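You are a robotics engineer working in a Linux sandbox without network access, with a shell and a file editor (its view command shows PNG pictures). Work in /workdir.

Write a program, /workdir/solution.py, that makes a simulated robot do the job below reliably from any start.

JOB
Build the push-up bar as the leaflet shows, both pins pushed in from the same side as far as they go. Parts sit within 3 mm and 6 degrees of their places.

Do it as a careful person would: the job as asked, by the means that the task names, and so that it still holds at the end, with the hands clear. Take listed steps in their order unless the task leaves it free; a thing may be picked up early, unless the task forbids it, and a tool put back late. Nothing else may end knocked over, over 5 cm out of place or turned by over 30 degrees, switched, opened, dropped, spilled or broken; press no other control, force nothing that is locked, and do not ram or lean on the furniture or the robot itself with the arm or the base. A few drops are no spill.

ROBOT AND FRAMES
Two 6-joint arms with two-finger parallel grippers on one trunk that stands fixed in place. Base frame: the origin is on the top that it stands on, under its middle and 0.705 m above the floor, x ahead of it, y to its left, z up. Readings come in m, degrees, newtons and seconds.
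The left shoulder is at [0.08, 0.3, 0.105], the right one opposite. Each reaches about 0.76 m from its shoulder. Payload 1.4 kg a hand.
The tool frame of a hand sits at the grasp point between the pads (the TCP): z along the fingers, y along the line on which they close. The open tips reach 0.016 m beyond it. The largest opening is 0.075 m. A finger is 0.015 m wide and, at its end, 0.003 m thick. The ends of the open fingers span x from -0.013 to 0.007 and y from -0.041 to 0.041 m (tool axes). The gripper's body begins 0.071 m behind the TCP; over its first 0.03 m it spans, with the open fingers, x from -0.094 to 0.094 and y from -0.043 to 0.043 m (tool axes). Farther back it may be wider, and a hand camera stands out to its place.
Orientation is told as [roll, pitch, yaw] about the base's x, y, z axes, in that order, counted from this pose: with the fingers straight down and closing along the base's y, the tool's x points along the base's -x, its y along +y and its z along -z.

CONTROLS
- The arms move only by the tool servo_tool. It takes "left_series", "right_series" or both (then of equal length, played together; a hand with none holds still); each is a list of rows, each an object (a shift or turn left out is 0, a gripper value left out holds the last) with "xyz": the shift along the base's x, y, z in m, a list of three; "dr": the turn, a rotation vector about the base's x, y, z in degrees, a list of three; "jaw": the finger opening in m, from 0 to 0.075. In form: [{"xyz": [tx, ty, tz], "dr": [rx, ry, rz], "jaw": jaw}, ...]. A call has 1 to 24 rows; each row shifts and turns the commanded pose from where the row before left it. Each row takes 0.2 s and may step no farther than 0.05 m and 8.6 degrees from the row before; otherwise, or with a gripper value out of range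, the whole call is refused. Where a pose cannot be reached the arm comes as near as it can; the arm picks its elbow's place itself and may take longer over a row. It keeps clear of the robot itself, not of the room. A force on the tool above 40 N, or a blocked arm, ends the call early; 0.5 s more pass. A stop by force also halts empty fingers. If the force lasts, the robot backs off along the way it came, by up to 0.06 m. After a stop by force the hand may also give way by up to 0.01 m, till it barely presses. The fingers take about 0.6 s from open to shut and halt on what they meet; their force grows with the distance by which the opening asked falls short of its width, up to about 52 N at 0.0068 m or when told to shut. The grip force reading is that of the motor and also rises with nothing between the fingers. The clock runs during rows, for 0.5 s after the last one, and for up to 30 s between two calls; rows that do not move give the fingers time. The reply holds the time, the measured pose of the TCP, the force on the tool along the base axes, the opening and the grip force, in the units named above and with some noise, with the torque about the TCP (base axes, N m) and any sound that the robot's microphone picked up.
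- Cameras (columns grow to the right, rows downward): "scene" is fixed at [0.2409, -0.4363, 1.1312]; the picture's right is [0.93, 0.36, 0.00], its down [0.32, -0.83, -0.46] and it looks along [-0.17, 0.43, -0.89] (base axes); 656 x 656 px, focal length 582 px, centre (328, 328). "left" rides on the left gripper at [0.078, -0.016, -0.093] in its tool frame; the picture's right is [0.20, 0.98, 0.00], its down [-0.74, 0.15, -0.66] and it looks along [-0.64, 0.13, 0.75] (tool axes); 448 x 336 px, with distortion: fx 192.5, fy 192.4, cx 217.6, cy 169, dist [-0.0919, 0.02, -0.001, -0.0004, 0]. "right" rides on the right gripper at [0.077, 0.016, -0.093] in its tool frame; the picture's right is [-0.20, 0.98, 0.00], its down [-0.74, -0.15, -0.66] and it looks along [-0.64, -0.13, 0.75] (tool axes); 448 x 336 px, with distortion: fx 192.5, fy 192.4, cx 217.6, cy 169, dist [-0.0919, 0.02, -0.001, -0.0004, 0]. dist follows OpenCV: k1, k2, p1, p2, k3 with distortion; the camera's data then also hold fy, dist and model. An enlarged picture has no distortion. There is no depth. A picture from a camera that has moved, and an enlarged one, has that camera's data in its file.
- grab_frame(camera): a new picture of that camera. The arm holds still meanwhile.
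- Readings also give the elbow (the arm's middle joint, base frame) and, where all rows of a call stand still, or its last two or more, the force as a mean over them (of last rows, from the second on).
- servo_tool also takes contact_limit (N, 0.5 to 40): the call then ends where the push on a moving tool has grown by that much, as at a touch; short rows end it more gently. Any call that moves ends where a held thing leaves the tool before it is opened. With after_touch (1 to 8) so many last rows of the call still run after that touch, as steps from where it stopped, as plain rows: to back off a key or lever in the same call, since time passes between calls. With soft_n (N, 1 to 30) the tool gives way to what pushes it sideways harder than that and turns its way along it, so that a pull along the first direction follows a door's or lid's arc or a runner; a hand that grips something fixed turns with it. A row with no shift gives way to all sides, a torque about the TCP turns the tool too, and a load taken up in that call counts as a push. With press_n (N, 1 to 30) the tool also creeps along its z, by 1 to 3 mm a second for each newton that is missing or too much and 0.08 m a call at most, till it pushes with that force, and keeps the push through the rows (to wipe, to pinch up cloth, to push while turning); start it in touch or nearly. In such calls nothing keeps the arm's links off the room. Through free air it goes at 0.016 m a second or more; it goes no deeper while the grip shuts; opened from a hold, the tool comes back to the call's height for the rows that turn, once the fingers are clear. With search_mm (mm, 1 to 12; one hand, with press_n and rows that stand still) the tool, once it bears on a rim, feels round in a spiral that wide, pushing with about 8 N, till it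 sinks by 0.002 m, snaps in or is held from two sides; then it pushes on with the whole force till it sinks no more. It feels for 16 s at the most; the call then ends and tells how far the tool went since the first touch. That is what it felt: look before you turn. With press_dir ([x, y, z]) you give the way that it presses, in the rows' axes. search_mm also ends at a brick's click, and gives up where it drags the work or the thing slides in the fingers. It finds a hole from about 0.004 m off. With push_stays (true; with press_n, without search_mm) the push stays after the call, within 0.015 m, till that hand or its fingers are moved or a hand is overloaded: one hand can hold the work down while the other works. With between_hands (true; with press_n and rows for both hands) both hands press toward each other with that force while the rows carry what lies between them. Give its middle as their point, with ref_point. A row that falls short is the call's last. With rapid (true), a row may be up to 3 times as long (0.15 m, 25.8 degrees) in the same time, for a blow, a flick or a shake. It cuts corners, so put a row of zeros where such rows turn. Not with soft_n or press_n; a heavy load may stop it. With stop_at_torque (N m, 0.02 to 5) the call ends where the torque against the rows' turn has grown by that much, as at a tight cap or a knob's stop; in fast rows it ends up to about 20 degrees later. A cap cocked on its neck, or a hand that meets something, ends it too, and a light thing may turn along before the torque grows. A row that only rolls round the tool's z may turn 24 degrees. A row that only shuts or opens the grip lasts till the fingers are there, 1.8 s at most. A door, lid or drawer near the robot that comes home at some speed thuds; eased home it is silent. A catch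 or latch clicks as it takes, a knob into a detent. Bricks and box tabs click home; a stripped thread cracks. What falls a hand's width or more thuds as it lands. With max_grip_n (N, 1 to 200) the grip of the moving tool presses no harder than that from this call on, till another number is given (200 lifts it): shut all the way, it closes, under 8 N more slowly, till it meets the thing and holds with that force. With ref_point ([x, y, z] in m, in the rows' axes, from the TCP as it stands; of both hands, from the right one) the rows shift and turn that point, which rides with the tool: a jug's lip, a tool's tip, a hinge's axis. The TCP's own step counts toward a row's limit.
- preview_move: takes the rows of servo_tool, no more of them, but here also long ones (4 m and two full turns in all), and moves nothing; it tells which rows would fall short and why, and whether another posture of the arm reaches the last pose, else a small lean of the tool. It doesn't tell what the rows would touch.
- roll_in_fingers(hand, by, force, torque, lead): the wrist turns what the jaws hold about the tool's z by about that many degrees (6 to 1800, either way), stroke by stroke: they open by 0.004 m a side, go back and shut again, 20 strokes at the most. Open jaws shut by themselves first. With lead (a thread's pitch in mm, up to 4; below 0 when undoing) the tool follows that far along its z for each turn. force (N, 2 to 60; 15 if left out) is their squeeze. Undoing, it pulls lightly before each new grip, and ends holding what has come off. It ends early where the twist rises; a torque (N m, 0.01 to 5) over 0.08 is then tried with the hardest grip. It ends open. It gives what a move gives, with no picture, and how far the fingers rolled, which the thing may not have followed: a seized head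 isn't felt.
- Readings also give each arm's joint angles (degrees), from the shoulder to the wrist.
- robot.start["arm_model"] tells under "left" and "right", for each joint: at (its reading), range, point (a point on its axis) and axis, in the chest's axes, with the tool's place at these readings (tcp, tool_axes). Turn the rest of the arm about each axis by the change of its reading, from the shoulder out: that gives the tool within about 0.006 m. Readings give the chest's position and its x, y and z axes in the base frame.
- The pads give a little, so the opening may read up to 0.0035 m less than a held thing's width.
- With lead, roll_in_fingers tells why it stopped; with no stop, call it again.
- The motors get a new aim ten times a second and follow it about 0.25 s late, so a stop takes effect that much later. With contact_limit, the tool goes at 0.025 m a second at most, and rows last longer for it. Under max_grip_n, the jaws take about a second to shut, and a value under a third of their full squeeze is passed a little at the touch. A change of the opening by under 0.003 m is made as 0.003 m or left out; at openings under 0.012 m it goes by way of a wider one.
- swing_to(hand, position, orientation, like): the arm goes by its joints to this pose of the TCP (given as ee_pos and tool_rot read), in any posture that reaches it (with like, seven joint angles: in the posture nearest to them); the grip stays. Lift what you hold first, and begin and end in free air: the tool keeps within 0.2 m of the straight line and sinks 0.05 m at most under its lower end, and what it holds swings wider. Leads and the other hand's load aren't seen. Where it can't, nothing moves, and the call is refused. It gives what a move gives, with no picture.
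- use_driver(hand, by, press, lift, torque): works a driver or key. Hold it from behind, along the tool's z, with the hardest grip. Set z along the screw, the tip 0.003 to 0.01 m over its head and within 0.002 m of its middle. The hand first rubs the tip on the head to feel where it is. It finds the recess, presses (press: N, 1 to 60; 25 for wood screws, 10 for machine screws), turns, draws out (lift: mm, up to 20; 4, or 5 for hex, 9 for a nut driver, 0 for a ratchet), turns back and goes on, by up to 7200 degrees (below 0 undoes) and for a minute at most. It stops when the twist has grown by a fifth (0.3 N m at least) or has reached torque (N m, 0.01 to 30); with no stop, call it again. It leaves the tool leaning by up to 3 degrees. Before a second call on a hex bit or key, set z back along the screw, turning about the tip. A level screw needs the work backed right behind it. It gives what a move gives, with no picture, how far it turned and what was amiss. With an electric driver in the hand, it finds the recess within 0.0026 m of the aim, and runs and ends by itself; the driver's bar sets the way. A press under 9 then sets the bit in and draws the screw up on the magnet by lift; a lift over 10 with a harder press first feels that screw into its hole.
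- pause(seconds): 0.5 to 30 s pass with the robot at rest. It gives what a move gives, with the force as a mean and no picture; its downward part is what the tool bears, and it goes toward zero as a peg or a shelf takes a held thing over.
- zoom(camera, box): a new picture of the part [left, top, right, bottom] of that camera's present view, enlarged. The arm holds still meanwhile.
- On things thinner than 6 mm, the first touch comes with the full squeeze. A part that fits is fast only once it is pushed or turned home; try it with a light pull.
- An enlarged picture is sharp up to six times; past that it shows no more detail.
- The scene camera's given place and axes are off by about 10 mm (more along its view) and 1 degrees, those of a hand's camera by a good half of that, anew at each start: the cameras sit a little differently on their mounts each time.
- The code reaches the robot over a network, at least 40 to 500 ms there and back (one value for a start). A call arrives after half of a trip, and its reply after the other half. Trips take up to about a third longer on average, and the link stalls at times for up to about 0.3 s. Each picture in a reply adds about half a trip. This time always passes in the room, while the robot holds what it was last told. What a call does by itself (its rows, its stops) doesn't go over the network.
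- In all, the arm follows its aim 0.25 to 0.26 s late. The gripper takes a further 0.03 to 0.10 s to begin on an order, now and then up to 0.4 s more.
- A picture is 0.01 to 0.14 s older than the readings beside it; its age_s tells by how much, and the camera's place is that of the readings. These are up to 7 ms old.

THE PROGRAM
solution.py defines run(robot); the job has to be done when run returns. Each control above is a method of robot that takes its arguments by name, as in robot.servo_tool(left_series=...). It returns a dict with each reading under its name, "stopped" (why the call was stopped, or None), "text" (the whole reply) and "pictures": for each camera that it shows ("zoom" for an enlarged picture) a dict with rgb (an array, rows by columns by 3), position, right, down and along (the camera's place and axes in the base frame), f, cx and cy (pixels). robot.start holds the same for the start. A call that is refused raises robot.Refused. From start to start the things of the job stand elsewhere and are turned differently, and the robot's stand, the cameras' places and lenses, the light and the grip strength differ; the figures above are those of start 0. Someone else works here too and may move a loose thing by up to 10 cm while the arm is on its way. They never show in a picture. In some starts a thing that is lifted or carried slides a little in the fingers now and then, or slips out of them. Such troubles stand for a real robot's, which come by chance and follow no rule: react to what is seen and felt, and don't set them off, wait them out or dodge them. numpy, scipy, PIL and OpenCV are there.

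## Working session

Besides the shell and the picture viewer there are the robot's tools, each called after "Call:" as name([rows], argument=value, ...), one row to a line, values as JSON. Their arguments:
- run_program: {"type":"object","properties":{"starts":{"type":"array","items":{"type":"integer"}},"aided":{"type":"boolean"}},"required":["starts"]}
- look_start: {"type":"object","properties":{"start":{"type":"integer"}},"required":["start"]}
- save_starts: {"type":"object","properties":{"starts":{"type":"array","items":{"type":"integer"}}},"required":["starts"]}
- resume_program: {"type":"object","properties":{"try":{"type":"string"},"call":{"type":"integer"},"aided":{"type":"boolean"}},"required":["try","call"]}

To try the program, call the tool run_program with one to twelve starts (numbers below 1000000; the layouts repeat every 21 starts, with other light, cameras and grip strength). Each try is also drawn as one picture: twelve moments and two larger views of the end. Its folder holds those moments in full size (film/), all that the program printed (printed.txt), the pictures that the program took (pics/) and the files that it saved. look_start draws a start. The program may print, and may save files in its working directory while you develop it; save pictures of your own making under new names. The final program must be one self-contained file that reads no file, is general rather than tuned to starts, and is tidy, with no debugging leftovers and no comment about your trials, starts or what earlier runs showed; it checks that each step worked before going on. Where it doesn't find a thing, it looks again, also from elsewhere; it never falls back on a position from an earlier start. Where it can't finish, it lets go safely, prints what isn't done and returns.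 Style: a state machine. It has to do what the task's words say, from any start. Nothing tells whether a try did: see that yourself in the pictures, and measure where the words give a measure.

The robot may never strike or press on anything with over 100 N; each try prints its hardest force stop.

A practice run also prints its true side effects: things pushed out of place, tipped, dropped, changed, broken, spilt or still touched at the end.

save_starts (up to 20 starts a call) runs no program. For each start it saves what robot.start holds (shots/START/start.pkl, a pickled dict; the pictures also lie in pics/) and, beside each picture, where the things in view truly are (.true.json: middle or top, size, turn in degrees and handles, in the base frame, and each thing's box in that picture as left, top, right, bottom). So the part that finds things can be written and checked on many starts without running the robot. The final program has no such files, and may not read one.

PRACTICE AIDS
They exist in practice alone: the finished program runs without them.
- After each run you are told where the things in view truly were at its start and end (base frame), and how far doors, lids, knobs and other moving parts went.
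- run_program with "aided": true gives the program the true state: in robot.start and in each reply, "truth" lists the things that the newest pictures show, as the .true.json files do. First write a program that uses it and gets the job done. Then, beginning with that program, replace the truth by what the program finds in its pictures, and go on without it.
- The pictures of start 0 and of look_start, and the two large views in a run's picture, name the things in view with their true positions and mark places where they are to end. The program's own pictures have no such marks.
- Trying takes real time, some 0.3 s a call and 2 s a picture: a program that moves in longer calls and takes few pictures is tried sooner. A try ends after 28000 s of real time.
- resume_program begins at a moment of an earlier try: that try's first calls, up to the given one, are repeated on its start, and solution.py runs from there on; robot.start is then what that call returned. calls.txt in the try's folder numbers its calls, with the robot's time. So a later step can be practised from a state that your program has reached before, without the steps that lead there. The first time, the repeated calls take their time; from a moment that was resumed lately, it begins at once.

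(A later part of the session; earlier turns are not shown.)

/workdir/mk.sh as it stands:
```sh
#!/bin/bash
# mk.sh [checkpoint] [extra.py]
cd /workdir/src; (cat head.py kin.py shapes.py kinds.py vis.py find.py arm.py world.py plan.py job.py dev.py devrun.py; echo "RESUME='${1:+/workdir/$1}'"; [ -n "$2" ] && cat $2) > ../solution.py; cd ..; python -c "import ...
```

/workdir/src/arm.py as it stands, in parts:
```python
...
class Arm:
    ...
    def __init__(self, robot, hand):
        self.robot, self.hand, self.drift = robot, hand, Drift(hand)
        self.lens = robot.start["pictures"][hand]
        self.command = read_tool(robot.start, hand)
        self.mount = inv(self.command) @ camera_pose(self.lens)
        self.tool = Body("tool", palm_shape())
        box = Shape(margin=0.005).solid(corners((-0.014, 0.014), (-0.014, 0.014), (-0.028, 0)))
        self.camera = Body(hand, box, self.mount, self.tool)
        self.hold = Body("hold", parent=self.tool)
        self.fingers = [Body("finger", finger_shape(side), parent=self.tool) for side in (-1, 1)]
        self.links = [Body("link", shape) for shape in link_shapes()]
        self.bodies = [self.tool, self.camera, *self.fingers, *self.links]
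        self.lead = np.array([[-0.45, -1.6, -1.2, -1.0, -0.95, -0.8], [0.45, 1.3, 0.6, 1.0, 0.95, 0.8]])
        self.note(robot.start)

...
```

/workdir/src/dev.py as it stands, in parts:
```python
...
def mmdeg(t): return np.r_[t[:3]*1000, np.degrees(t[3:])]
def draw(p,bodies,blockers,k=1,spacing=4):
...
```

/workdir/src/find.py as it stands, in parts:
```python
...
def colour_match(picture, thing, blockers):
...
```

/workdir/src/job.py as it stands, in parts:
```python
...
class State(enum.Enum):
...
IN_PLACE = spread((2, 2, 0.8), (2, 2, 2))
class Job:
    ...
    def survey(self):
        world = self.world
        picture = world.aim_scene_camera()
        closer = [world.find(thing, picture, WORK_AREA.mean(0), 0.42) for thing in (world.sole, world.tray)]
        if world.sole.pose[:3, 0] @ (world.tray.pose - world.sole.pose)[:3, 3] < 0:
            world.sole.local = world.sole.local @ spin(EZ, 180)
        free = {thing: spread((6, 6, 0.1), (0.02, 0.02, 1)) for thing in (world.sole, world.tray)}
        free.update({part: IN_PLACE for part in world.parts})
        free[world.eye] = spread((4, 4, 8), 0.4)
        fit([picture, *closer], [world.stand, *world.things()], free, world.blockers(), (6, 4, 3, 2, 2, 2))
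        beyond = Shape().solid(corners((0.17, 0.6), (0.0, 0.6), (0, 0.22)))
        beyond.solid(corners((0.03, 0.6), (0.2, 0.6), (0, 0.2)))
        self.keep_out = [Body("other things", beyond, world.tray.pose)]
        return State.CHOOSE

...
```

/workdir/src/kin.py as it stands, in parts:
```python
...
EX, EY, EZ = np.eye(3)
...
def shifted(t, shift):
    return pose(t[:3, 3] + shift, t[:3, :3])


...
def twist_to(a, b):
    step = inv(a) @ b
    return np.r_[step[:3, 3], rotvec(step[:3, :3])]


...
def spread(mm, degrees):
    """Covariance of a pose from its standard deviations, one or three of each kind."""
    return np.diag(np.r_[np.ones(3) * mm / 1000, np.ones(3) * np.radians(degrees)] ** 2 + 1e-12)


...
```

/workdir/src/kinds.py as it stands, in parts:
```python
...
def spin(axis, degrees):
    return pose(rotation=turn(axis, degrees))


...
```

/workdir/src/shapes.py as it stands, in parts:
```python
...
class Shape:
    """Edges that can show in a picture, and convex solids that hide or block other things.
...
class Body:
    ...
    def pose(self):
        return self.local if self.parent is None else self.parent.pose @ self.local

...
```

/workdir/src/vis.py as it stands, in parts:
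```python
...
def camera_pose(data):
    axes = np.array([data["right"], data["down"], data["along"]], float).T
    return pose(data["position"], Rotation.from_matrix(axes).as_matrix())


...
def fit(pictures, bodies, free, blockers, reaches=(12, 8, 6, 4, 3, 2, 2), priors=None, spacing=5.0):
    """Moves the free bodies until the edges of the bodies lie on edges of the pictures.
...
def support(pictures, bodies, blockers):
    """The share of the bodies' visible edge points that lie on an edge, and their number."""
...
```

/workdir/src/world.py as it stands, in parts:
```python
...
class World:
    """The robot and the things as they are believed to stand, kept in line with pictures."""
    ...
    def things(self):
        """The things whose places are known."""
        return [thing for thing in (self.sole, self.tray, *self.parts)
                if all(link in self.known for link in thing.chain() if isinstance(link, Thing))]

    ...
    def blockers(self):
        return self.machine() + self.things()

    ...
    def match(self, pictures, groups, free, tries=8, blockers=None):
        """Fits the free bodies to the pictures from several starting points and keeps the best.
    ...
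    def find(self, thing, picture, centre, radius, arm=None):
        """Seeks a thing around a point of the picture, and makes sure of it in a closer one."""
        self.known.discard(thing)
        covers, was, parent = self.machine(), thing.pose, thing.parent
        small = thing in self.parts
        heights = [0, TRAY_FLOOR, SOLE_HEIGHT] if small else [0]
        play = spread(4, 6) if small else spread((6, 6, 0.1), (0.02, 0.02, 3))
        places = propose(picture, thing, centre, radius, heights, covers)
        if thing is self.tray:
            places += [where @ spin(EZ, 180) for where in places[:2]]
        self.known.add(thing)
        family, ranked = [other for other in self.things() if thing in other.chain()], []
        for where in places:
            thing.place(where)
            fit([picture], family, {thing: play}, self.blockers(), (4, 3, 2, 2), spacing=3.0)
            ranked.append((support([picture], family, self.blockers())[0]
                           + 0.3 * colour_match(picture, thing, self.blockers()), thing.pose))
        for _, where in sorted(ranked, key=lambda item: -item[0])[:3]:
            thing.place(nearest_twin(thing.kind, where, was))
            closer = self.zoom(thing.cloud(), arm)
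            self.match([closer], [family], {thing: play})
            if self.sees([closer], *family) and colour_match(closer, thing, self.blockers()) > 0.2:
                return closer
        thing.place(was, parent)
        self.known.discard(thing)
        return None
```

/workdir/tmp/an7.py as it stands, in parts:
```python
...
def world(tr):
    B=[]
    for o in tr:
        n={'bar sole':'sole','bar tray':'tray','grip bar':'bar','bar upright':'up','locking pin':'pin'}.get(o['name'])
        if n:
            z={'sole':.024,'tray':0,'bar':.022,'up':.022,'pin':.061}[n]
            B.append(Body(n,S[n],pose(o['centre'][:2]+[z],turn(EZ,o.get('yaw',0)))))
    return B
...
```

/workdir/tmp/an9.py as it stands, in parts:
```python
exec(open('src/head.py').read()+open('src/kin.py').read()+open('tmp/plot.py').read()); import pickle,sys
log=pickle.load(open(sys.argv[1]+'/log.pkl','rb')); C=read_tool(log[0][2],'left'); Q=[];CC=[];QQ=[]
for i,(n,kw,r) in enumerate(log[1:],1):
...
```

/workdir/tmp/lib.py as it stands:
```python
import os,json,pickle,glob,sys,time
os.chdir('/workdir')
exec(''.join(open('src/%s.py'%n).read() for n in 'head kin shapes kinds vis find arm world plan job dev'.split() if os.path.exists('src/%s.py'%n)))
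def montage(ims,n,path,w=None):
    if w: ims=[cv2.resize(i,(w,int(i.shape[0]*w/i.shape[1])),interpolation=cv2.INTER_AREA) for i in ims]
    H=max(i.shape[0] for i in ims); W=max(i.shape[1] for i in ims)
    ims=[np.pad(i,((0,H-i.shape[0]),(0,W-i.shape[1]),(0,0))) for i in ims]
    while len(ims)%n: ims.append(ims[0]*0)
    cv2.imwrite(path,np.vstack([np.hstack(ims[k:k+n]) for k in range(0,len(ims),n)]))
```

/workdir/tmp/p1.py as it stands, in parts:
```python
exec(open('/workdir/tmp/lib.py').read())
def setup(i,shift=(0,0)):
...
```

View /workdir/tmp/g.jpg

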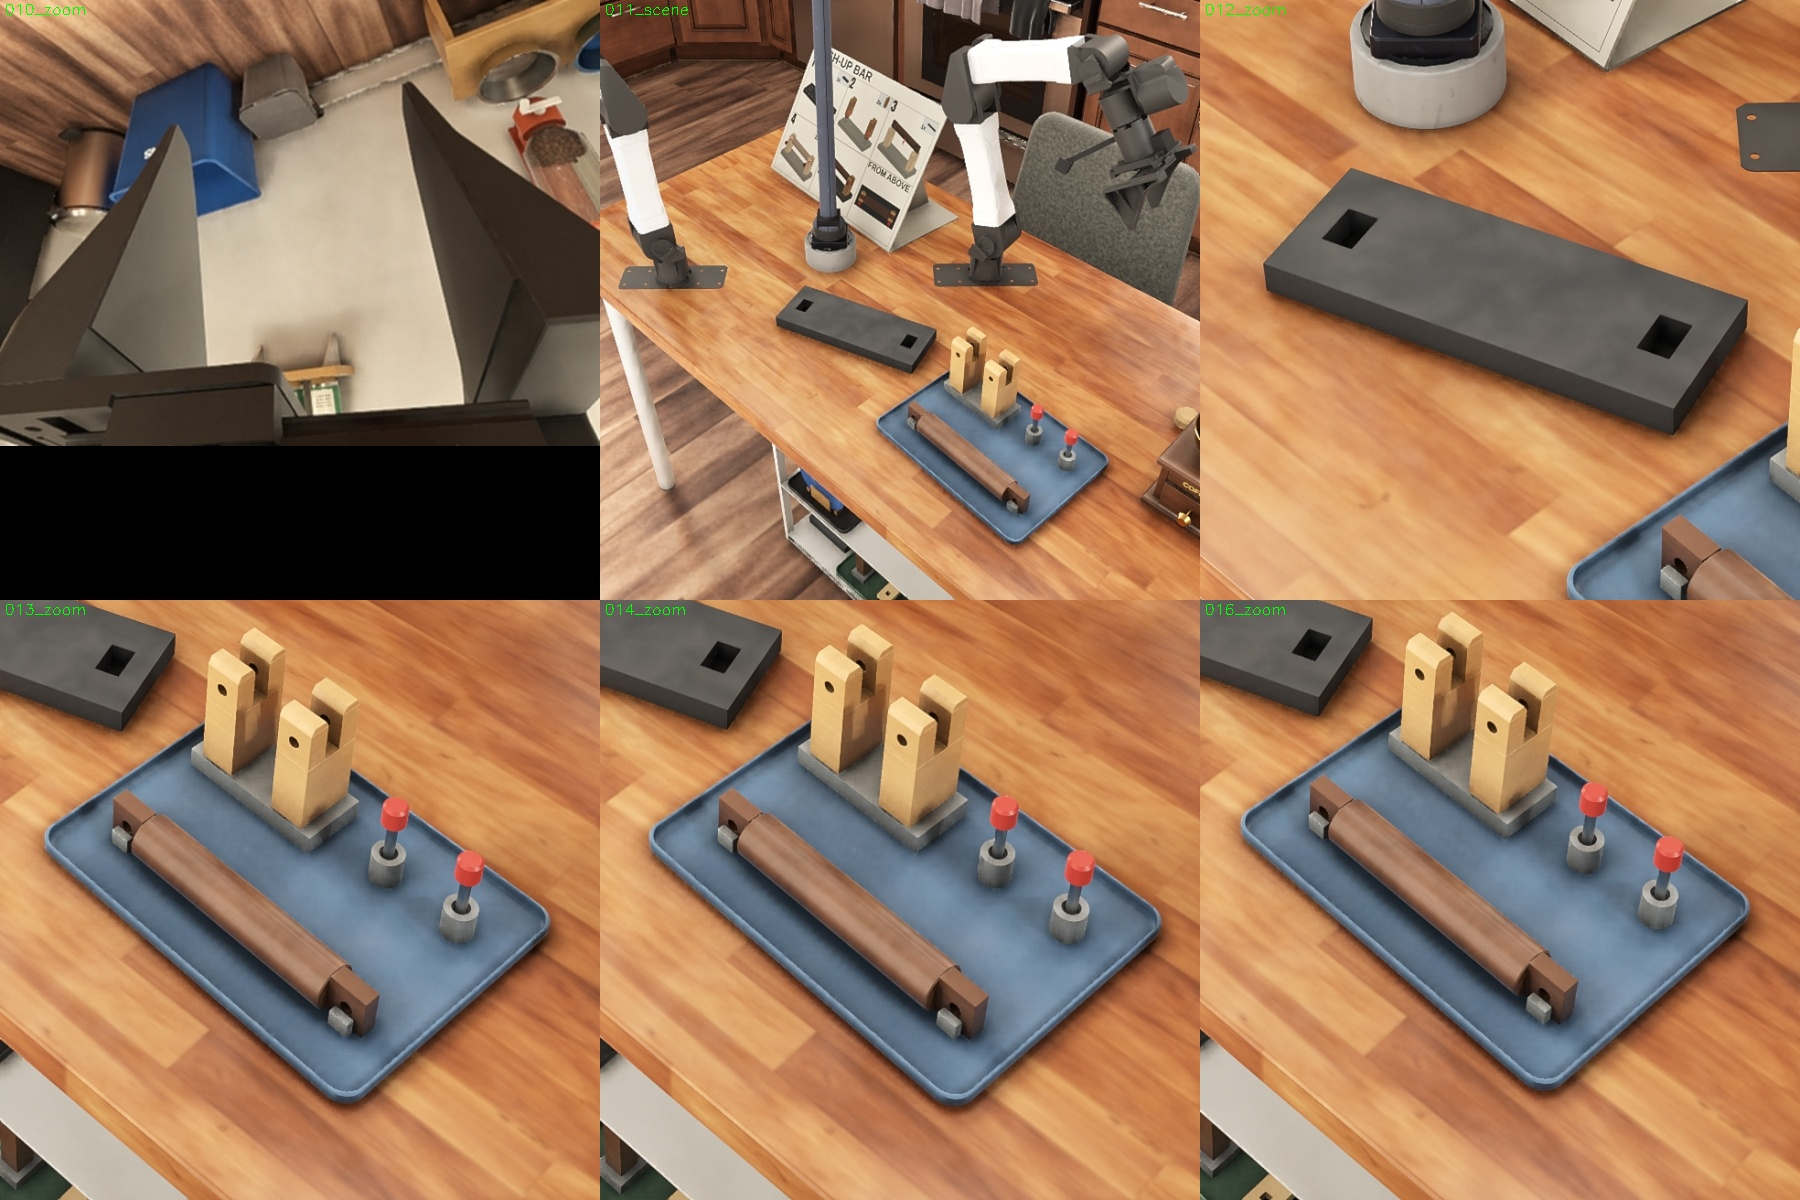

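```bash
cd /workdir && cat > tmp/rp.py <<'EOF'
"""replay helpers"""
exec(open('/workdir/tmp/lib.py').read())
import types
_m=types.ModuleType('_sol'); sys.modules['_sol']=_m
for _k,_v in list(globals().items()):
    if isinstance(_v,type): setattr(_m,_k,_v)
class Replay:
    class Refused(Exception): pass
    def __init__(self,run,at=0):
        self.dir=glob.glob('runs/%03d_*'%run)[0] if isinstance(run,int) else run
        self.log=pickle.load(open(self.dir+'/log.pkl','rb'))
        js=sorted(glob.glob(self.dir+'/pics/*.json')); pool=[(j,json.load(open(j))) for j in js if 'true' not in j]
        self.files={}
        for i,(name,kw,r) in enumerate(self.log):
            for k,p in r.get('pictures',{}).items():
                for j,d in pool:
                    if j.endswith('_%s.json'%k) and abs(d['f']-p['f'])<.02 and abs(d['cx']-p['cx'])<.02 and np.abs(np.subtract(d['position'],p['position'])).max()<1e-4:
                        self.files[i,k]=j[:-5]+'.png'; pool.remove((j,d)); break
        self.n=at; self.start=self.reply(0)
    def reply(self,i):
        r=dict(self.log[i][2]); r['pictures']={k:dict(p,rgb=cv2.imread(self.files[i,k])[:,:,::-1].copy()) for k,p in r.get('pictures',{}).items() if (i,k) in self.files}
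        return r
    def __getattr__(self,name):
        if name.startswith('__'): raise AttributeError(name)
        def f(**kw):
            self.n+=1
            assert self.log[self.n][0]==name,(self.n,self.log[self.n][0],name)
            return self.reply(self.n)
        return f
def load(run,n,base=0):
    """job at checkpoint n of a run, with a replaying robot (base: first call of a resumed run)"""
    rb=Replay(run,n-base)
    class U(pickle.Unpickler):
        def persistent_load(self,i): return rb
    job,state=U(open(sorted(glob.glob(rb.dir+'/ck_%03d_*.pkl'%n))[-1],'rb')).load()
    return job,State[state],rb
EOF
cat > tmp/d1.py <<'EOF'
exec(open('/workdir/tmp/rp.py').read())
job,state,rb=load(11,8); w=job.world
ims=[]
_s=World.sees
def sees(self,ps,*b):
    print([ (t.name,support(ps,[t],self.blockers())) for t in b], support(ps,b,self.blockers()), colour_match(ps[0],b[0],self.blockers()), b[0].pose[:3,3]); ims.append(draw(ps[0],b,self.blockers())); return _s(self,ps,*b)
World.sees=sees
try: job.survey()
except Exception as e: print(e)
montage(ims,2,'tmp/g.jpg')
EOF
python tmp/d1.py
```

```text
[('sole', (np.float64(0.6559942957525382), 444))] (np.float64(0.6559942957525382), 444) 0.7037682302443313 [0.22 0.05 0.02]
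[('tray', (np.float64(0.5212363841931624), 435)), ('upright', (np.float64(0.5135551466674746), 178)), ('upright', (np.float64(0.4572588479277728), 183)), ('grip bar', (np.float64(0.3745619904522861), 238)), ('pin', (np.float64(0.5637189551941212), 49)), ('pin', (np.float64(0.31576429310342946), 51))] (np.float64(0.47151761365260103), 1134) 0.5030939303924583 [0.49 0.27 0.  ]
[('tray', (np.float64(0.4080663486362822), 440)), ('upright', (np.float64(0.5266210393414626), 181)), ('upright', (np.float64(0.5191143418963864), 187)), ('grip bar', (np.float64(0.7139038341384645), 240)), ('pin', (np.float64(0.26638782575177056), 50)), ('pin', (np.float64(0.3354887740802418), 50))] (np.float64(0.4994536007319035), 1148) 0.5187916798282627 [0.49 0.27 0.  ]
[('tray', (np.float64(0.3777687067522262), 442)), ('upright', (np.float64(0.21772372852335908), 171)), ('upright', (np.float64(0.1614294316015295), 186)), ('grip bar', (np.float64(0.35928120617181997), 237)), ('pin', (np.float64(0.24534159079470316), 48)), ('pin', (np.float64(0.19552308955465258), 52))] (np.float64(0.3004609534485668), 1136) 0.3746295750543303 [0.5  0.27 0.  ]
'NoneType' object has no attribute 'outline'
```

View /workdir/tmp/g.jpg

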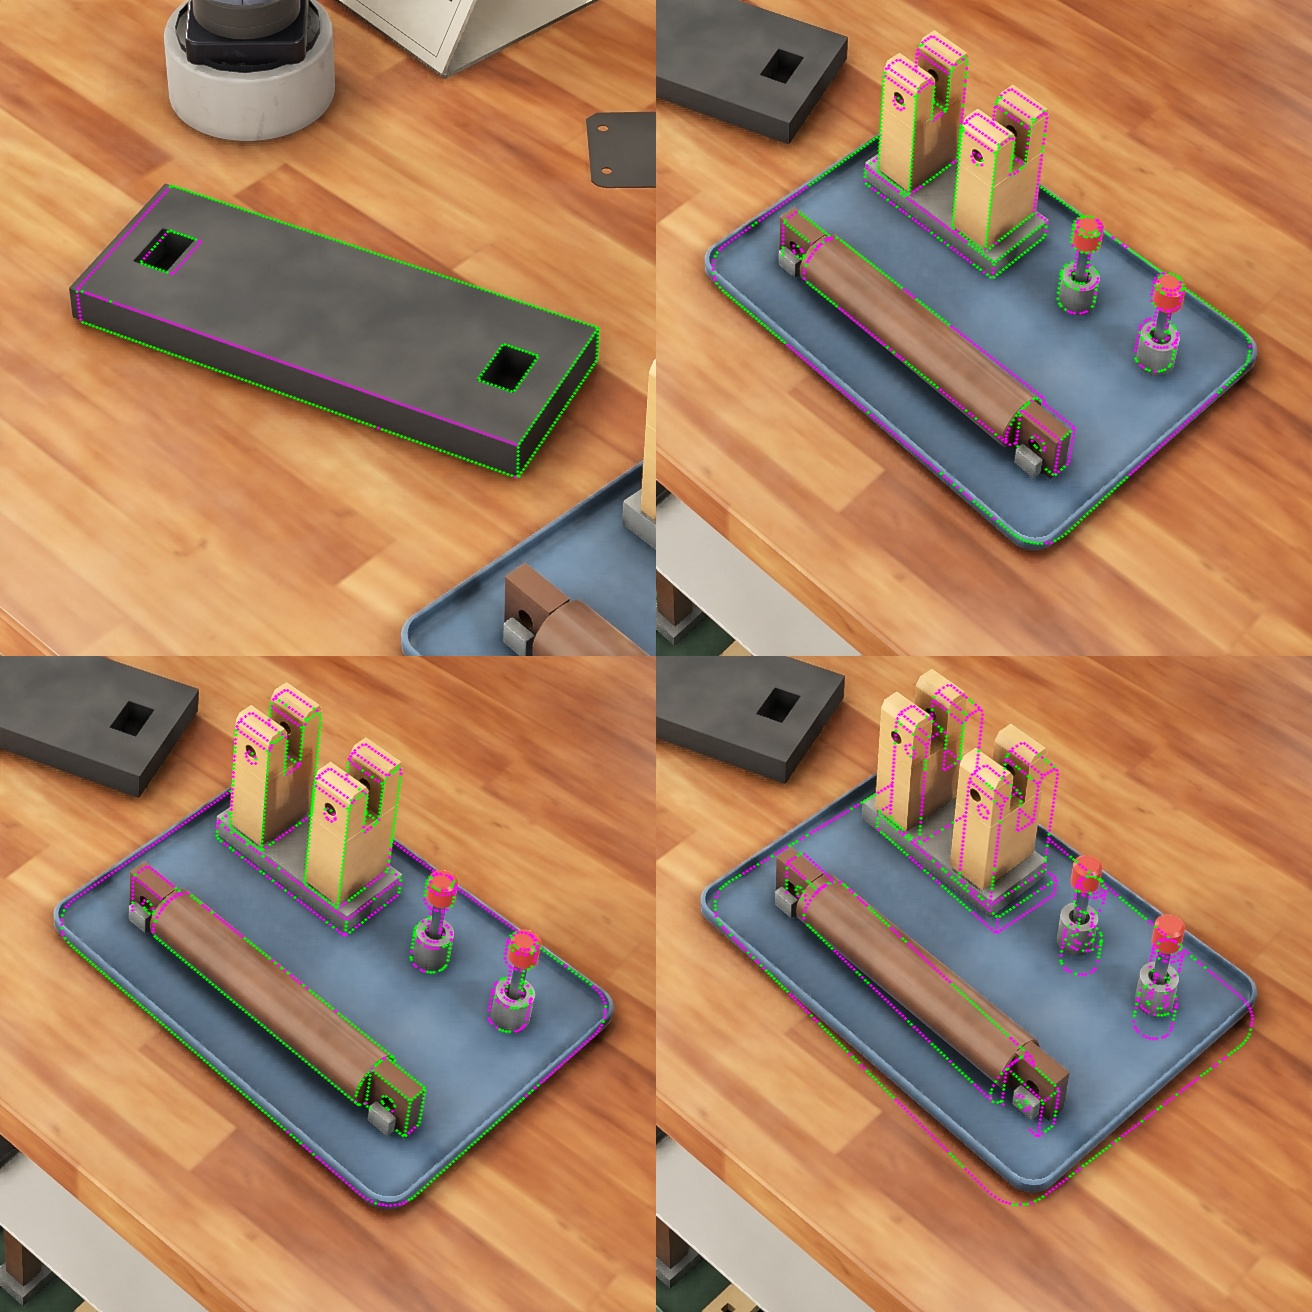

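```bash
cd /workdir && python - <<'EOF'
import re
s=open('src/world.py').read()
s=s.replace("""            self.match([closer], [family], {thing: play})
""","""            self.match([closer], [family], {thing: play + spread((0, 0, 8), (0.4, 0.4, 0))})
""")
s+='''
    def level(self, pictures, things, loose):
        """Lays the things flat on the table, where they and the loose bodies suit the pictures best."""
        free = {thing: spread((10, 10, 0.05), (0.02, 0.02, 2)) for thing in things} | loose
        priors = {body: body.local for body in free}
        for thing in things:
            where = thing.pose
            heading = spin(EZ, math.degrees(math.atan2(where[1, 0], where[0, 0])))
            priors[thing] = shifted(heading @ thing.kind.restings[0], where[:3, 3] * [1, 1, 0])
        fit(pictures, [self.stand, *self.things()], free, self.blockers(), (4, 4, 4, 3, 2, 2, 2), priors)
'''
open('src/world.py','w').write(s)
s=open('src/job.py').read()
a=s.index("        free = {thing: spread((6, 6, 0.1), (0.02, 0.02, 1))"); b=s.index("        beyond = Shape()")
s=s[:a]+"""        world.level([picture, *closer], [world.sole, world.tray], {world.eye: spread((6, 6, 10), 0.6)})
        world.level([picture, *closer], [], {part: IN_PLACE for part in world.parts})
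"""+s[b:]
open('src/job.py','w').write(s)
EOF
cat > tmp/d1.py <<'EOF'
exec(open('/workdir/tmp/rp.py').read())
job,state,rb=load(11,8); w=job.world
ims=[]
_l=World.level
def level(self,ps,th,lo):
    _l(self,ps,th,lo); print([[round(support([p],[t],self.blockers())[0],2) for t in [self.stand]+self.things()] for p in ps]); ims[:]=[draw(p,[self.stand]+self.things(),self.blockers()) for p in ps]
World.level=level
t=time.time(); job.survey(); print(time.time()-t, w.sole.pose[:3,3]*1000,w.tray.pose[:3,3]*1000,[mmdeg(twist_to(pose(p.local[:3,3].round(3)),p.local)) for p in w.parts],[p.local[:3,3]*1000 for p in w.parts])
montage(ims,3,'tmp/g.jpg')
EOF
python tmp/d1.py
```

```text
[[np.float64(0.97), np.float64(0.89), np.float64(0.77), np.float64(0.95), np.float64(0.92), np.float64(0.94), np.float64(0.87), np.float64(0.75)], [np.float64(0.83), np.float64(0.74), np.float64(0.74), np.float64(0.98), 0.0, np.float64(0.87), 0.0, 0.0], [0.0, np.float64(0.74), np.float64(0.86), np.float64(0.93), np.float64(0.88), np.float64(0.87), np.float64(0.96), np.float64(0.87)]]
[[np.float64(0.97), np.float64(0.89), np.float64(0.77), np.float64(0.96), np.float64(0.92), np.float64(0.93), np.float64(0.88), np.float64(0.75)], [np.float64(0.83), np.float64(0.74), np.float64(0.74), np.float64(0.98), 0.0, np.float64(0.94), 0.0, 0.0], [0.0, np.float64(0.74), np.float64(0.86), np.float64(0.92), np.float64(0.88), np.float64(0.92), np.float64(0.95), np.float64(0.89)]]
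5.258074760437012 [222.61  53.41  24.  ] [480.8  266.55   0.  ] [array([-0.33,  0.02,  0.03, -0.06,  0.07,  0.33]), array([-0.12,  0.14,  0.09,  0.13,  0.12,  0.06]), array([ 0.18, -0.5 ,  0.08,  0.11,  0.03, -0.  ]), array([ 0.07, -0.03, -0.  ,  0.18, -0.04,  0.02]), array([ 0.25,  0.02, -0.01,  0.25,  0.02, -0.  ])] [array([-105.33,   55.02,   21.03]), array([-35.12,  55.14,  21.09]), array([  0.18, -55.5 ,  22.08]), array([40.07, 54.97, 61.  ]), array([105.25,  55.02,  60.99])]
```

View /workdir/tmp/g.jpg

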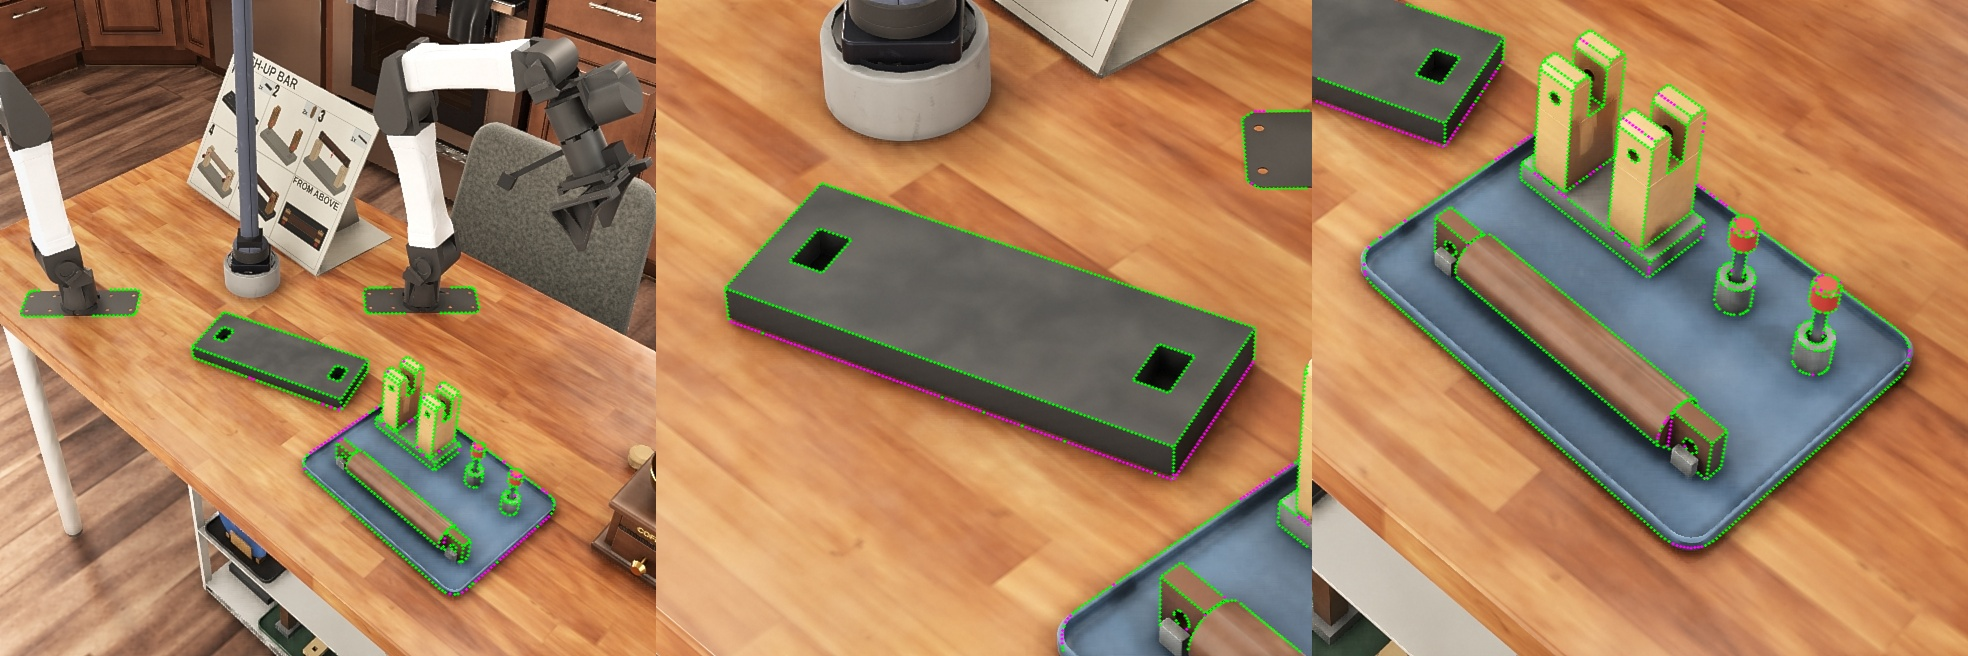

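```bash
cd /workdir && ./mk.sh
```

```text
(no output)
```

Call:
run_program(starts=[1], aided=true)

```text
start 1: the program crashed; ended at 239 s after 173 calls; force stops 0; side effects: pb pin0 is still touched; picture: runs/012_start1/film.png
truly, at the start (base frame, m): bar sole middle [0.222, 0.054, 0.012], turned 63.0 degrees; grip bar middle [0.517, 0.225, 0.022], turned 41.0 degrees; bar upright middle [0.365, 0.239, 0.063], turned 41.0 degrees; locking pin middle [0.474, 0.334, 0.041], turned 41.0 degrees; bar upright middle [0.418, 0.285, 0.063], turned 41.0 degrees; locking pin middle [0.523, 0.377, 0.041], turned 41.0 degrees; bar tray middle [0.481, 0.267, 0.014], turned 41.0 degrees; coffee pad middle [0.442, 0.583, 0.018], turned 135.0 degrees; coffee pad middle [0.442, 0.583, 0.006], turned 135.0 degrees; coffee mill middle [0.587, 0.573, 0.083], turned 45.0 degrees; coffee mill drawer middle [0.603, 0.557, 0.032], slid to 0.0 (shut 0.0, open 0.075); coffee mill crank middle [0.634, 0.62, 0.198], turned to 0.0 degrees (shut 0.0, open 360.0); coffee carafe middle [0.406, 0.693, 0.058], turned -55.0 degrees
truly, at the end (base frame, m): bar sole middle [0.222, 0.054, 0.012], turned 63.0 degrees; grip bar middle [0.221, 0.055, 0.102], turned -118.0 degrees; bar upright middle [0.173, -0.039, 0.066], turned -117.0 degrees; locking pin middle [0.228, -0.066, 0.099], turned 52.0 degrees; bar upright middle [0.27, 0.147, 0.066], turned 62.0 degrees; locking pin middle [0.523, 0.377, 0.041], turned 41.0 degrees; bar tray middle [0.48, 0.267, 0.014], turned 41.0 degrees
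truly, parts that move: coffee mill drawer slides from 0 (shut) to 75 (open) mm: 0 at the start, 0 to 0 on the way, 0 at the end; coffee mill crank turns from 0 (shut) to 360 (open) degrees: 0 at the start, 0 to 0 on the way, 0 at the end
-0.08] dsole [-0.6  0.6 -0.01 -0.01 -0.01 -0.19] 0.6s
   seen [ 3.69  0.99 56.72 -0.69  0.37  0.49]
  look#159 [l f306 sol 1.00/71 upr 0.54/95 gri 0.78/63 pin 0.86/97] dtool [ 0.77 -0.99 0.12 -0.04 -0.01 0.04] dsole [ 0.58 -0.45 -0.02 0.01 0.  0.19] 0.4s
  peck 4 [-1.4  -1.38 54.62 -1.01  0.52  0.49] aim [-5.54  0.66  0.  ] [8.0, -5.8, 2.5]
  look#161 [l f392 sol 0.13/41 upr 0.20/109 gri 0.04/51 pin 0.88/103] dtool [ 0.01 -0.  -0.  0.  0.  0. ] 0.6s
   seen [-1.35 -0.94 54.38 -1.16  0.55  0.45]
  look#163 [l f321 sol 1.00/69 upr 0.56/95 gri 0.80/60 pin 0.85/104] dtool [-0.05 -0.07 -0.03 -0.01 0.04 0.03] 0.3s
  peck 5 [-1.24 -0.13 54.93 -1.    0.28  0.69] aim [-4.73  1.22  0.  ] [7.8, -5.8, 2.1]
  look#165 [l f401 sol 0.03/42 upr 0.22/104 gri 0.03/51 pin 0.90/108] dtool [ 0.01 0.01 -0.  -0.  0.  0. ] 0.5s
   seen [-0.98  0.08 54.74 -1.19  0.32  0.55]
  look#167 [l f310 sol 1.00/74 upr 0.68/93 gri 0.78/61 pin 0.84/103] dtool [-0.17 -0.03 0.1  0.  -0.01 0.03] dhold [ 0.38 -0.1 -0.55 0.01 -0.11 0.07] 0.4s
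  peck 6 [-0.82 -1.56 55.31 -0.91  0.38  0.48] aim [-4.14  1.17  0.  ] [8.0, -6.6, 1.2]
  look#169 [l f395 sol 1.00/50 upr 0.55/100 gri 0.72/48 pin 0.91/108] dtool [-0.42 -0.09 -0.36 -0.01 0.09 -0.12] dhold [-0.22 0.07 0.4 -0.01 -0.01 0.01] 0.4s
   seen [-0.37 -1.19 56.5  -0.78  0.57  0.38]
  look#171 [l f315 sol 1.00/67 upr 0.66/94 gri 0.80/61 pin 0.84/104] dtool [ 0.58 0.05 -0.13 -0.03 0.  0.08] dhold [-0.3  0.08 0.33 0.  0.31 -0.06] dsole [-0.09 -0.33 -0.  0.  -0.  0.11] 0.4s
  peck 7 [ 0.14 -0.3  54.48 -1.13  0.6   0.58] aim [-3.92  1.89  0.  ] [7.9, -5.3, 1.7]
  look#173 [l f401 sol 0.00/42 upr 0.16/102 gri 0.06/50 pin 0.89/107] dtool [-0. -0. -0. -0. -0. 0.] 0.6s
   seen [ 0.66  0.38 54.51 -1.4   0.67  0.54]
Traceback (most recent call last):
  File "solution.py", line 1561, in run
    else: Job(robot).run()
          ~~~~~~~~~~~~~~^^
  File "solution.py", line 1280, in run
    state = self.step(state)
  File "solution.py", line 1545, in _step2
    new=_step(self,state)
  File "solution.py", line 1283, in step
    return getattr(self, state.name.lower())()
           ~~~~~~~~~~~~~~~~~~~~~~~~~~~~~~~~~^^
  File "solution.py", line 1440, in insert
    raise Setback("the %s does not go in" % self.part.name)
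_sol.Setback: the pin does not go in
```

```bash
cd /workdir && cut -c1-250 runs/012_start1/printed.txt | head -135
```

```text
WAKE #0 t=0
  mounts [array([ 0.97, -0.33, -6.47, -0.01, -0.04, -0.29]), array([-1.33, -0.93,  4.62, -0.15,  0.15,  0.79])]
SURVEY #8 t=7
   [('sole', array([222.6,  53.4,  24. ]), 62.6), ('tray', array([480.8, 266.6,   0. ]), 41.2)]
CHOOSE #11 t=7
  plan upright -> upright z in part [ 0.45  0.   -0.89] q [ 17.   1. 112.  53. 113.  56.] 0.2s
FETCH #11 t=7
  look#15 [l f259 sol 0.86/46 tra 0.82/214 upr 0.87/148 upr 0.88/111 gri 0.86/124 pin 0.75/15 pin 0.85/13] [s f1944 sol 0.75/152 tra 0.88/435 upr 0.91/180 upr 0.92/185 gri 0.93/235 pin 0.90/47 pin 0.91/50] dtool [ 0.48 1.72 -3.57 1.5 -0.76 1.12] 3.5s
  look#18 [l f286 tra 0.83/182 upr 0.91/178 upr 0.89/74 gri 0.64/142] [s f4444 sol 0.75/174 tra 0.88/327 upr 0.90/412 upr 0.94/422 gri 0.92/150] dtool [ 3.65 -1.93 0.2  0.04 0.25 -0.04] 1.4s
  look#21 [l f245 tra 0.65/165 upr 0.92/174 upr 0.94/55 gri 0.86/137] [s f4444 sol 0.73/147 tra 0.88/326 upr 0.90/319 upr 0.93/422 gri 0.91/150] dtool [ 0.88 -1.11 -0.14 0.09 -0.01 0.01] 1.0s
CARRY #26 t=46
  look#30 [l f232 sol 1.00/381 upr 0.89/173] [s f4411 sol 0.97/247 upr 0.88/207] dtool [ 0.51 2.81 3.72 -0.47 1.26 -0.22] dhold [-0.29 0.35 -1.11 0.53 -0.15 -0.2 ] 0.2s
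INSERT #30 t=52
  look#33 [l f255 sol 1.00/395 upr 0.91/191] [s f5052 sol 0.94/220 upr 0.91/227] dtool [-0.87 -1.65 0.94 0.21 0.07 0.1 ] 0.2s
  peck 0 [ 2.6   2.05 16.   -0.24  0.18  0.12] aim [0. 0. 0.] [1.8, -4.2, 5.9]
  look#36 [l f262 sol 1.00/386 upr 0.92/196] [s f5096 sol 0.95/213 upr 0.89/228] dtool [-0.49 -0.71 -0.22 0.08 0.  0.04] 0.2s
   seen [ 2.19  2.97 17.16 -0.17  0.16 -0.  ]
  look#39 [l f244 sol 1.00/397 upr 0.92/184] [s f4845 sol 0.95/230 upr 0.91/222] dtool [-0.15 0.35 -0.09 -0.06 -0.01 0.04] 0.2s
  peck 1 [-0.07 -1.08  7.35  0.17 -0.32  0.03] aim [-1.31 -1.78  0.  ] [0.4, -0.9, 3.0]
  push [ 0.63 -0.65  1.   -0.2   0.08  0.1 ] [2.2, -6.3, 3.3]
  push [-0.74  0.45  0.09 -0.2   0.07 -0.2 ] [1.7, -2.0, 12.2]
  look#44 [l f240 sol 1.00/393 upr 0.90/165] [s f5140 sol 0.95/187 upr 0.98/190] dtool [ 0.62 0.76 -0.54 -0.15 -0.01 -0.09] 0.2s
   seen [ 0.39  0.02  1.14 -0.41 -0.05  0.06]
RELEASE #44 t=65
  look#49 [l f295 sol 1.00/431 upr 0.90/189] [s f4729 sol 0.97/276 upr 0.97/290] dtool [-0.9 -0.88 1.2 -0.03 -0.04 0.19] dupri [ 0.02 -0.09 0.9  0.01 -0.02 -0.75] 0.2s
  released True [ 0.02 -0.09  0.9   0.01 -0.02 -0.75]
CHOOSE #49 t=70
  plan upright -> upright z in part [ 0.    0.45 -0.89] q [ -2.  10. 106.  46.  70. -47.] 0.2s
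FETCH #49 t=70
  look#53 [l f265 sol 0.37/35 tra 0.87/384 upr 0.87/165 gri 0.79/94 pin 0.94/46 pin 0.94/46] [s f4379 tra 0.85/568 upr 0.96/406 gri 0.99/81 pin 0.87/112] dtool [ 0.83 -1.83 -0.23 -0.27 -0.54 0.26] 1.0s
  look#56 [l f221 sol 0.42/41 tra 0.89/369 upr 0.88/156 gri 0.75/75 pin 0.94/45 pin 0.95/46] [s f4346 tra 0.88/564 upr 0.98/273 gri 0.97/84 pin 0.90/110] dtool [ 1.2  1.94 -0.55 -0.12 0.07 -0.15] 0.2s
CARRY #60 t=88
  look#63 [l f213 sol 0.98/115 tra 0.91/236 upr 0.89/86 gri 0.65/77 pin 0.74/30 pin 0.83/27] [s f4283 sol 0.87/366 tra 0.69/52 upr 0.88/236] dtool [-0.48 -0.91 -1.25 -0.09 0.31 -0.1 ] dhold [-0.29 0.1 -1.01 -0.26 -0.38 0.07] dtray [ 0.6 -0.05 0.07 0.
INSERT #63 t=91
  look#66 [l f231 sol 0.98/112 tra 0.93/216 upr 0.87/94 gri 0.71/76 pin 0.70/27] [s f4767 sol 0.88/353 tra 0.66/37 upr 0.92/241] dtool [-0.05 -0.21 -0.29 -0.12 -0.11 0.2 ] 0.5s
  peck 0 [-0.25 -0.16  7.79  0.41 -0.07 -0.2 ] aim [0. 0. 0.] [-0.4, -1.4, 1.3]
  push [-0.34 -0.84  0.39  0.01 -0.07 -0.2 ] [-1.8, -0.1, 8.3]
  look#70 [l f213 sol 0.99/108 tra 0.93/208 upr 0.92/77 gri 0.72/61 pin 0.77/33] [s f4967 sol 0.86/314 tra 0.80/32 upr 1.00/209] dtool [-0.09 0.11 0.01 0.02 -0.1  0.02] 0.6s
   seen [-0.29 -0.45  0.73  0.09  0.02 -0.18]
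RELEASE #70 t=98
  look#75 [l f277 sol 0.89/191 tra 0.94/187 upr 0.88/173 gri 0.80/70] [s f4582 sol 0.85/323 tra 0.61/145 upr 0.97/403] dtool [ 0.2 -0.01 0.53 0.09 -0.06 -0.19] dupri [-0.28 -0.38 0.71 -0.1 -0.08 -0.18] 0.5s
  released True [-0.28 -0.38  0.71 -0.1  -0.08 -0.18]
CHOOSE #75 t=104
  plan grip bar -> grip bar z in part [ 0.41  0.   -0.91] q [ 14.  35.  81.  50. 110.  53.] 0.2s
FETCH #75 t=104
  look#79 [l f249 tra 0.87/264 gri 0.90/178 pin 0.82/17] [s f3397 tra 0.89/438 gri 0.90/343 pin 0.91/87] dtool [ 2.69 -1.83 1.41 0.04 0.16 0.33] dgrip [-0.2  0.32 -0.63 -0.1 -0.26 -0.09] dtray [-0.52 -0.16 0.09 0.02 0.03 -0.02] 0.2s
  look#82 [l f223 tra 0.88/302 gri 0.88/214] [s f3417 tra 0.88/340 gri 0.91/276 pin 0.94/87] dtool [ 0.27 -0.08 -0.42 -0.04 0.01 -0.06] 0.2s
CARRY #87 t=121
  look#91 [l f215 sol 1.00/61 upr 0.85/30 gri 0.83/236] [s f3079 sol 0.78/297 upr 0.88/250 upr 0.89/273 gri 0.86/324] dtool [-0.23 0.35 -0.46 -0.47 0.17 -0.14] dhold [ 1.83 0.06 0.58 0.05 0.25 -0.1 ] 1.2s
INSERT #91 t=129
  look#94 [l f202 sol 1.00/62 upr 0.73/42 gri 0.88/218] [s f3079 sol 0.78/319 upr 0.92/226 upr 0.93/248 gri 0.73/320] dtool [-0.74 -0.91 -0.06 0.25 0.08 0.11] dhold [ 0.06 0.35 0.49 -0.06 -0.3 -0.15] 0.6s
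  peck 0 [ 0.11 -0.   29.37  0.37 -0.19  0.  ] aim [0. 0. 0.] [4.4, -3.4, 1.6]
  push [-0.17  0.52 -0.55  0.38 -0.27 -0.01] [2.8, -1.0, 8.9]
  look#98 [l f170 sol 1.00/61 upr 0.85/223 gri 0.82/115] [s f3095 sol 0.70/352 upr 0.95/205 upr 0.95/240 gri 0.98/223] dtool [0.12 0.45 0.01 0.09 0.06 0.08] 1.0s
   seen [ 0.06  0.71  0.22  0.67 -0.09 -0.18]
RELEASE #98 t=137
  look#103 [l f253 sol 1.00/112 upr 0.93/53 upr 0.87/188 gri 0.90/150] [s f3266 sol 0.74/389 upr 0.96/214 upr 0.94/252 gri 0.96/263] dtool [-0.75 0.26 0.53 -0.1 -0.12 0.03] dgrip [ 0.14 0.67 0.34 0.69 0.05 -0.01] 0.2s
  released True [ 0.14  0.67  0.34  0.69  0.05 -0.01]
CHOOSE #103 t=143
  plan pin -> tray z in part [ 0.87  0.   -0.5 ] q [-15.   1. 134. -10.  62. -18.] 0.8s
FETCH #103 t=143
  look#107 [l f385 tra 0.96/397 pin 0.87/70 pin 0.70/57] [s f5140 tra 0.82/623 pin 0.92/131 pin 0.89/134] dtool [-0.85 -0.87 0.84 0.12 0.11 0.14] dpin [-0.04 0.01 -0.35 -0.02 -0.26 0.15] 0.7s
  look#110 [l f306 tra 0.82/452 pin 0.55/66 pin 0.39/56] [s f5140 tra 0.83/616 pin 0.93/131 pin 0.89/134] dtool [0.36 1.01 0.56 0.17 0.02 0.04] dpin [-0.34 -0.06 -0.4  0.05 -0.08 0.2 ] 0.6s
CARRY #115 t=161
  look#119 [l f436 tra 1.00/115 pin 0.47/117] [s f5325 tra 0.97/370 pin 0.71/133] dtool [-0.89 1.08 2.47 0.16 -0.24 -0.1 ] dhold [ 0.09 1.3  0.8  0.02 -0.82 -0.27] 0.8s
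LAY #119 t=168
  look#122 [l f428 tra 0.99/83 pin 0.48/114] [s f5325 tra 0.97/360 pin 0.65/134] dtool [ 0.78 -1.23 -0.02 0.06 -0.03 0.08] 0.7s
RELEASE #123 t=174
  look#128 [l f387 tra 0.99/166 pin 0.44/98] [s f5231 tra 0.98/375 pin 0.43/180] dtool [-0.39 1.9  0.39 -0.09 -0.  0. ] 0.8s
  released False [-0. -0. -0. -0.  0.  0.]
CHOOSE #128 t=178
  plan pin -> pin z in part [ 1.  0. -0.] q [ 17.  38.  76.  66.  85. -92.] 0.3s
FETCH #128 t=178
  look#131 [l f353 sol 0.39/26 tra 0.88/207 pin 0.56/110] [s f5231 tra 0.97/308 pin 0.69/171] dtool [-0.33 -0.11 0.32 -0.08 -0.23 0.12] dpin [ 0.29 0.22 0.45 -0.34 0.17 -0.02] 1.0s
  look#134 [l f305 sol 0.68/29 tra 0.87/237 pin 0.52/107] [s f5231 tra 0.98/289 pin 0.75/120] dtool [ 0.81 -0.93 -0.78 0.04 0.02 -0.11] 0.7s
CARRY #139 t=194
  look#141 [l f277 sol 1.00/83 upr 0.62/23 pin 0.80/89] dtool [-0.69 2.22 1.  -0.2 -0.16 -0.12] dhold [-0.4  0.04 -0.94 0.01 0.47 -0.84] 0.3s
INSERT #141 t=200
  look#143 [l f312 sol 1.00/72 upr 0.82/92 gri 0.80/55 pin 0.84/99] dtool [-0.21 -1.13 -0.34 -0.49 0.04 -0.14] 0.3s
  peck 0 [ 1.29  0.83 54.05 -0.69  0.47 -0.12] aim [0. 0. 0.] [8.0, -5.5, 2.0]
  look#145 [l f409 sol 1.00/45 upr 0.06/103 gri 0.07/53 pin 0.91/109] dtool [ 0.01 0.01 -0.  0.  0.  0. ] dhold [ 0.17 0.01 -0.23 0.01 -0.34 0.04] 0.6s
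   seen [ 1.58  1.15 53.94 -1.04  0.64 -0.25]
  look#147 [l f325 sol 1.00/65 upr 0.80/98 gri 0.42/59 pin 0.83/105] dtool [ 0.9 -1.26 0.05 -0.01 -0.17 0.19] dsole [ 0.72 -0.53 -0.05 0.03 -0.  0.23] 0.7s
  peck 1 [ 1.74 -1.66 55.18 -1.26  0.29  0.57] aim [-0.95 -0.69  0.  ] [7.8, -5.6, 2.2]
  look#149 [l f397 sol 0.03/44 upr 0.19/105 gri 0.04/53 pin 0.91/104] dtool [ 0.01 0.  -0.01 0.  0.  0. ] 0.6s
   seen [ 1.85 -1.59 55.09 -1.43  0.38  0.5 ]
  look#151 [l f312 sol 1.00/74 upr 0.37/92 gri 0.86/60 pin 0.84/101] dtool [-0.06 -0.05 -0.08 0.01 0.05 -0.06] 0.3s
  peck 2 [ 1.59 -2.19 54.79 -1.04  0.25  0.54] aim [-2.06  0.26  0.  ] [7.1, -5.4, 1.0]
  look#153 [l f397 sol 0.04/44 upr 0.17/105 gri 0.04/53 pin 0.90/105] dtool [ 0.  0.01 -0.  -0.  -0.  0. ] 0.6s
   seen [ 2.11 -1.65 54.57 -1.28  0.33  0.45]
  look#155 [l f316 sol 1.00/66 upr 0.49/94 gri 0.83/61 pin 0.85/102] dtool [ 0.19 0.14 -0.22 0.02 0.04 -0.07] 0.3s
  peck 3 [ 1.52  0.2  55.17 -0.77  0.15  0.62] aim [-3.33  1.25  0.  ] [7.8, -6.5, 1.6]
  look#157 [l f406 sol 1.00/49 upr 0.35/97 gri 0.79/49 pin 0.91/111] dtool [-0.97 0.72 -0.75 0.01 0.15 -0.08] dsole [-0.6  0.6 -0.01 -0.01 -0.01 -0.19] 0.6s
   seen [ 3.69  0.99 56.72 -0.69  0.37  0.49]
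  look#159 [l f306 sol 1.00/71 upr 0.54/95 gri 0.78/63 pin 0.86/97] dtool [ 0.77 -0.99 0.12 -0.04 -0.01 0.04] dsole [ 0.58 -0.45 -0.02 0.01 0.  0.19] 0.4s
  peck 4 [-1.4  -1.38 54.62 -1.01  0.52  0.49] aim [-5.54  0.66  0.  ] [8.0, -5.8, 2.5]
  look#161 [l f392 sol 0.13/41 upr 0.20/109 gri 0.04/51 pin 0.88/103] dtool [ 0.01 -0.  -0.  0.  0.  0. ] 0.6s
   seen [-1.35 -0.94 54.38 -1.16  0.55  0.45]
  look#163 [l f321 sol 1.00/69 upr 0.56/95 gri 0.80/60 pin 0.85/104] dtool [-0.05 -0.07 -0.03 -0.01 0.04 0.03] 0.3s
  peck 5 [-1.24 -0.13 54.93 -1.    0.28  0.69] aim [-4.73  1.22  0.  ] [7.8, -5.8, 2.1]
  look#165 [l f401 sol 0.03/42 upr 0.22/104 gri 0.03/51 pin 0.90/108] dtool [ 0.01 0.01 -0.  -0.  0.  0. ] 0.5s
   seen [-0.98  0.08 54.74 -1.19  0.32  0.55]
  look#167 [l f310 sol 1.00/74 upr 0.68/93 gri 0.78/61 pin 0.84/103] dtool [-0.17 -0.03 0.1  0.  -0.01 0.03] dhold [ 0.38 -0.1 -0.55 0.01 -0.11 0.07] 0.4s
  peck 6 [-0.82 -1.56 55.31 -0.91  0.38  0.48] aim [-4.14  1.17  0.  ] [8.0, -6.6, 1.2]
  look#169 [l f395 sol 1.00/50 upr 0.55/100 gri 0.72/48 pin 0.91/108] dtool [-0.42 -0.09 -0.36 -0.01 0.09 -0.12] dhold [-0.22 0.07 0.4 -0.01 -0.01 0.01] 0.4s
   seen [-0.37 -1.19 56.5  -0.78  0.57  0.38]
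  look#171 [l f315 sol 1.00/67 upr 0.66/94 gri 0.80/61 pin 0.84/104] dtool [ 0.58 0.05 -0.13 -0.03 0.  0.08] dhold [-0.3  0.08 0.33 0.  0.31 -0.06] dsole [-0.09 -0.33 -0.  0.  -0.  0.11] 0.4s
  peck 7 [ 0.14 -0.3  54.48 -1.13  0.6   0.58] aim [-3.92  1.89  0.  ] [7.9, -5.3, 1.7]
  look#173 [l f401 sol 0.00/42 upr 0.16/102 gri 0.06/50 pin 0.89/107] dtool [-0. -0. -0. -0. -0. 0.] 0.6s
   seen [ 0.66  0.38 54.51 -1.4   0.67  0.54]
Traceback (most recent call last):
  File "solution.py", line 1561, in run
    else: Job(robot).run()
          ~~~~~~~~~~~~~~^^
  File "solution.py", line 1280, in run
    state = self.step(state)
  File "solution.py", line 1545, in _step2
    new=_step(self,state)
  File "solution.py", line 1283, in step
    return getattr(self, state.name.lower())()
           ~~~~~~~~~~~~~~~~~~~~~~~~~~~~~~~~~^^
  File "solution.py", line 1440, in insert
    raise Setback("the %s does not go in" % self.part.name)
_sol.Setback: the pin does not go in
```

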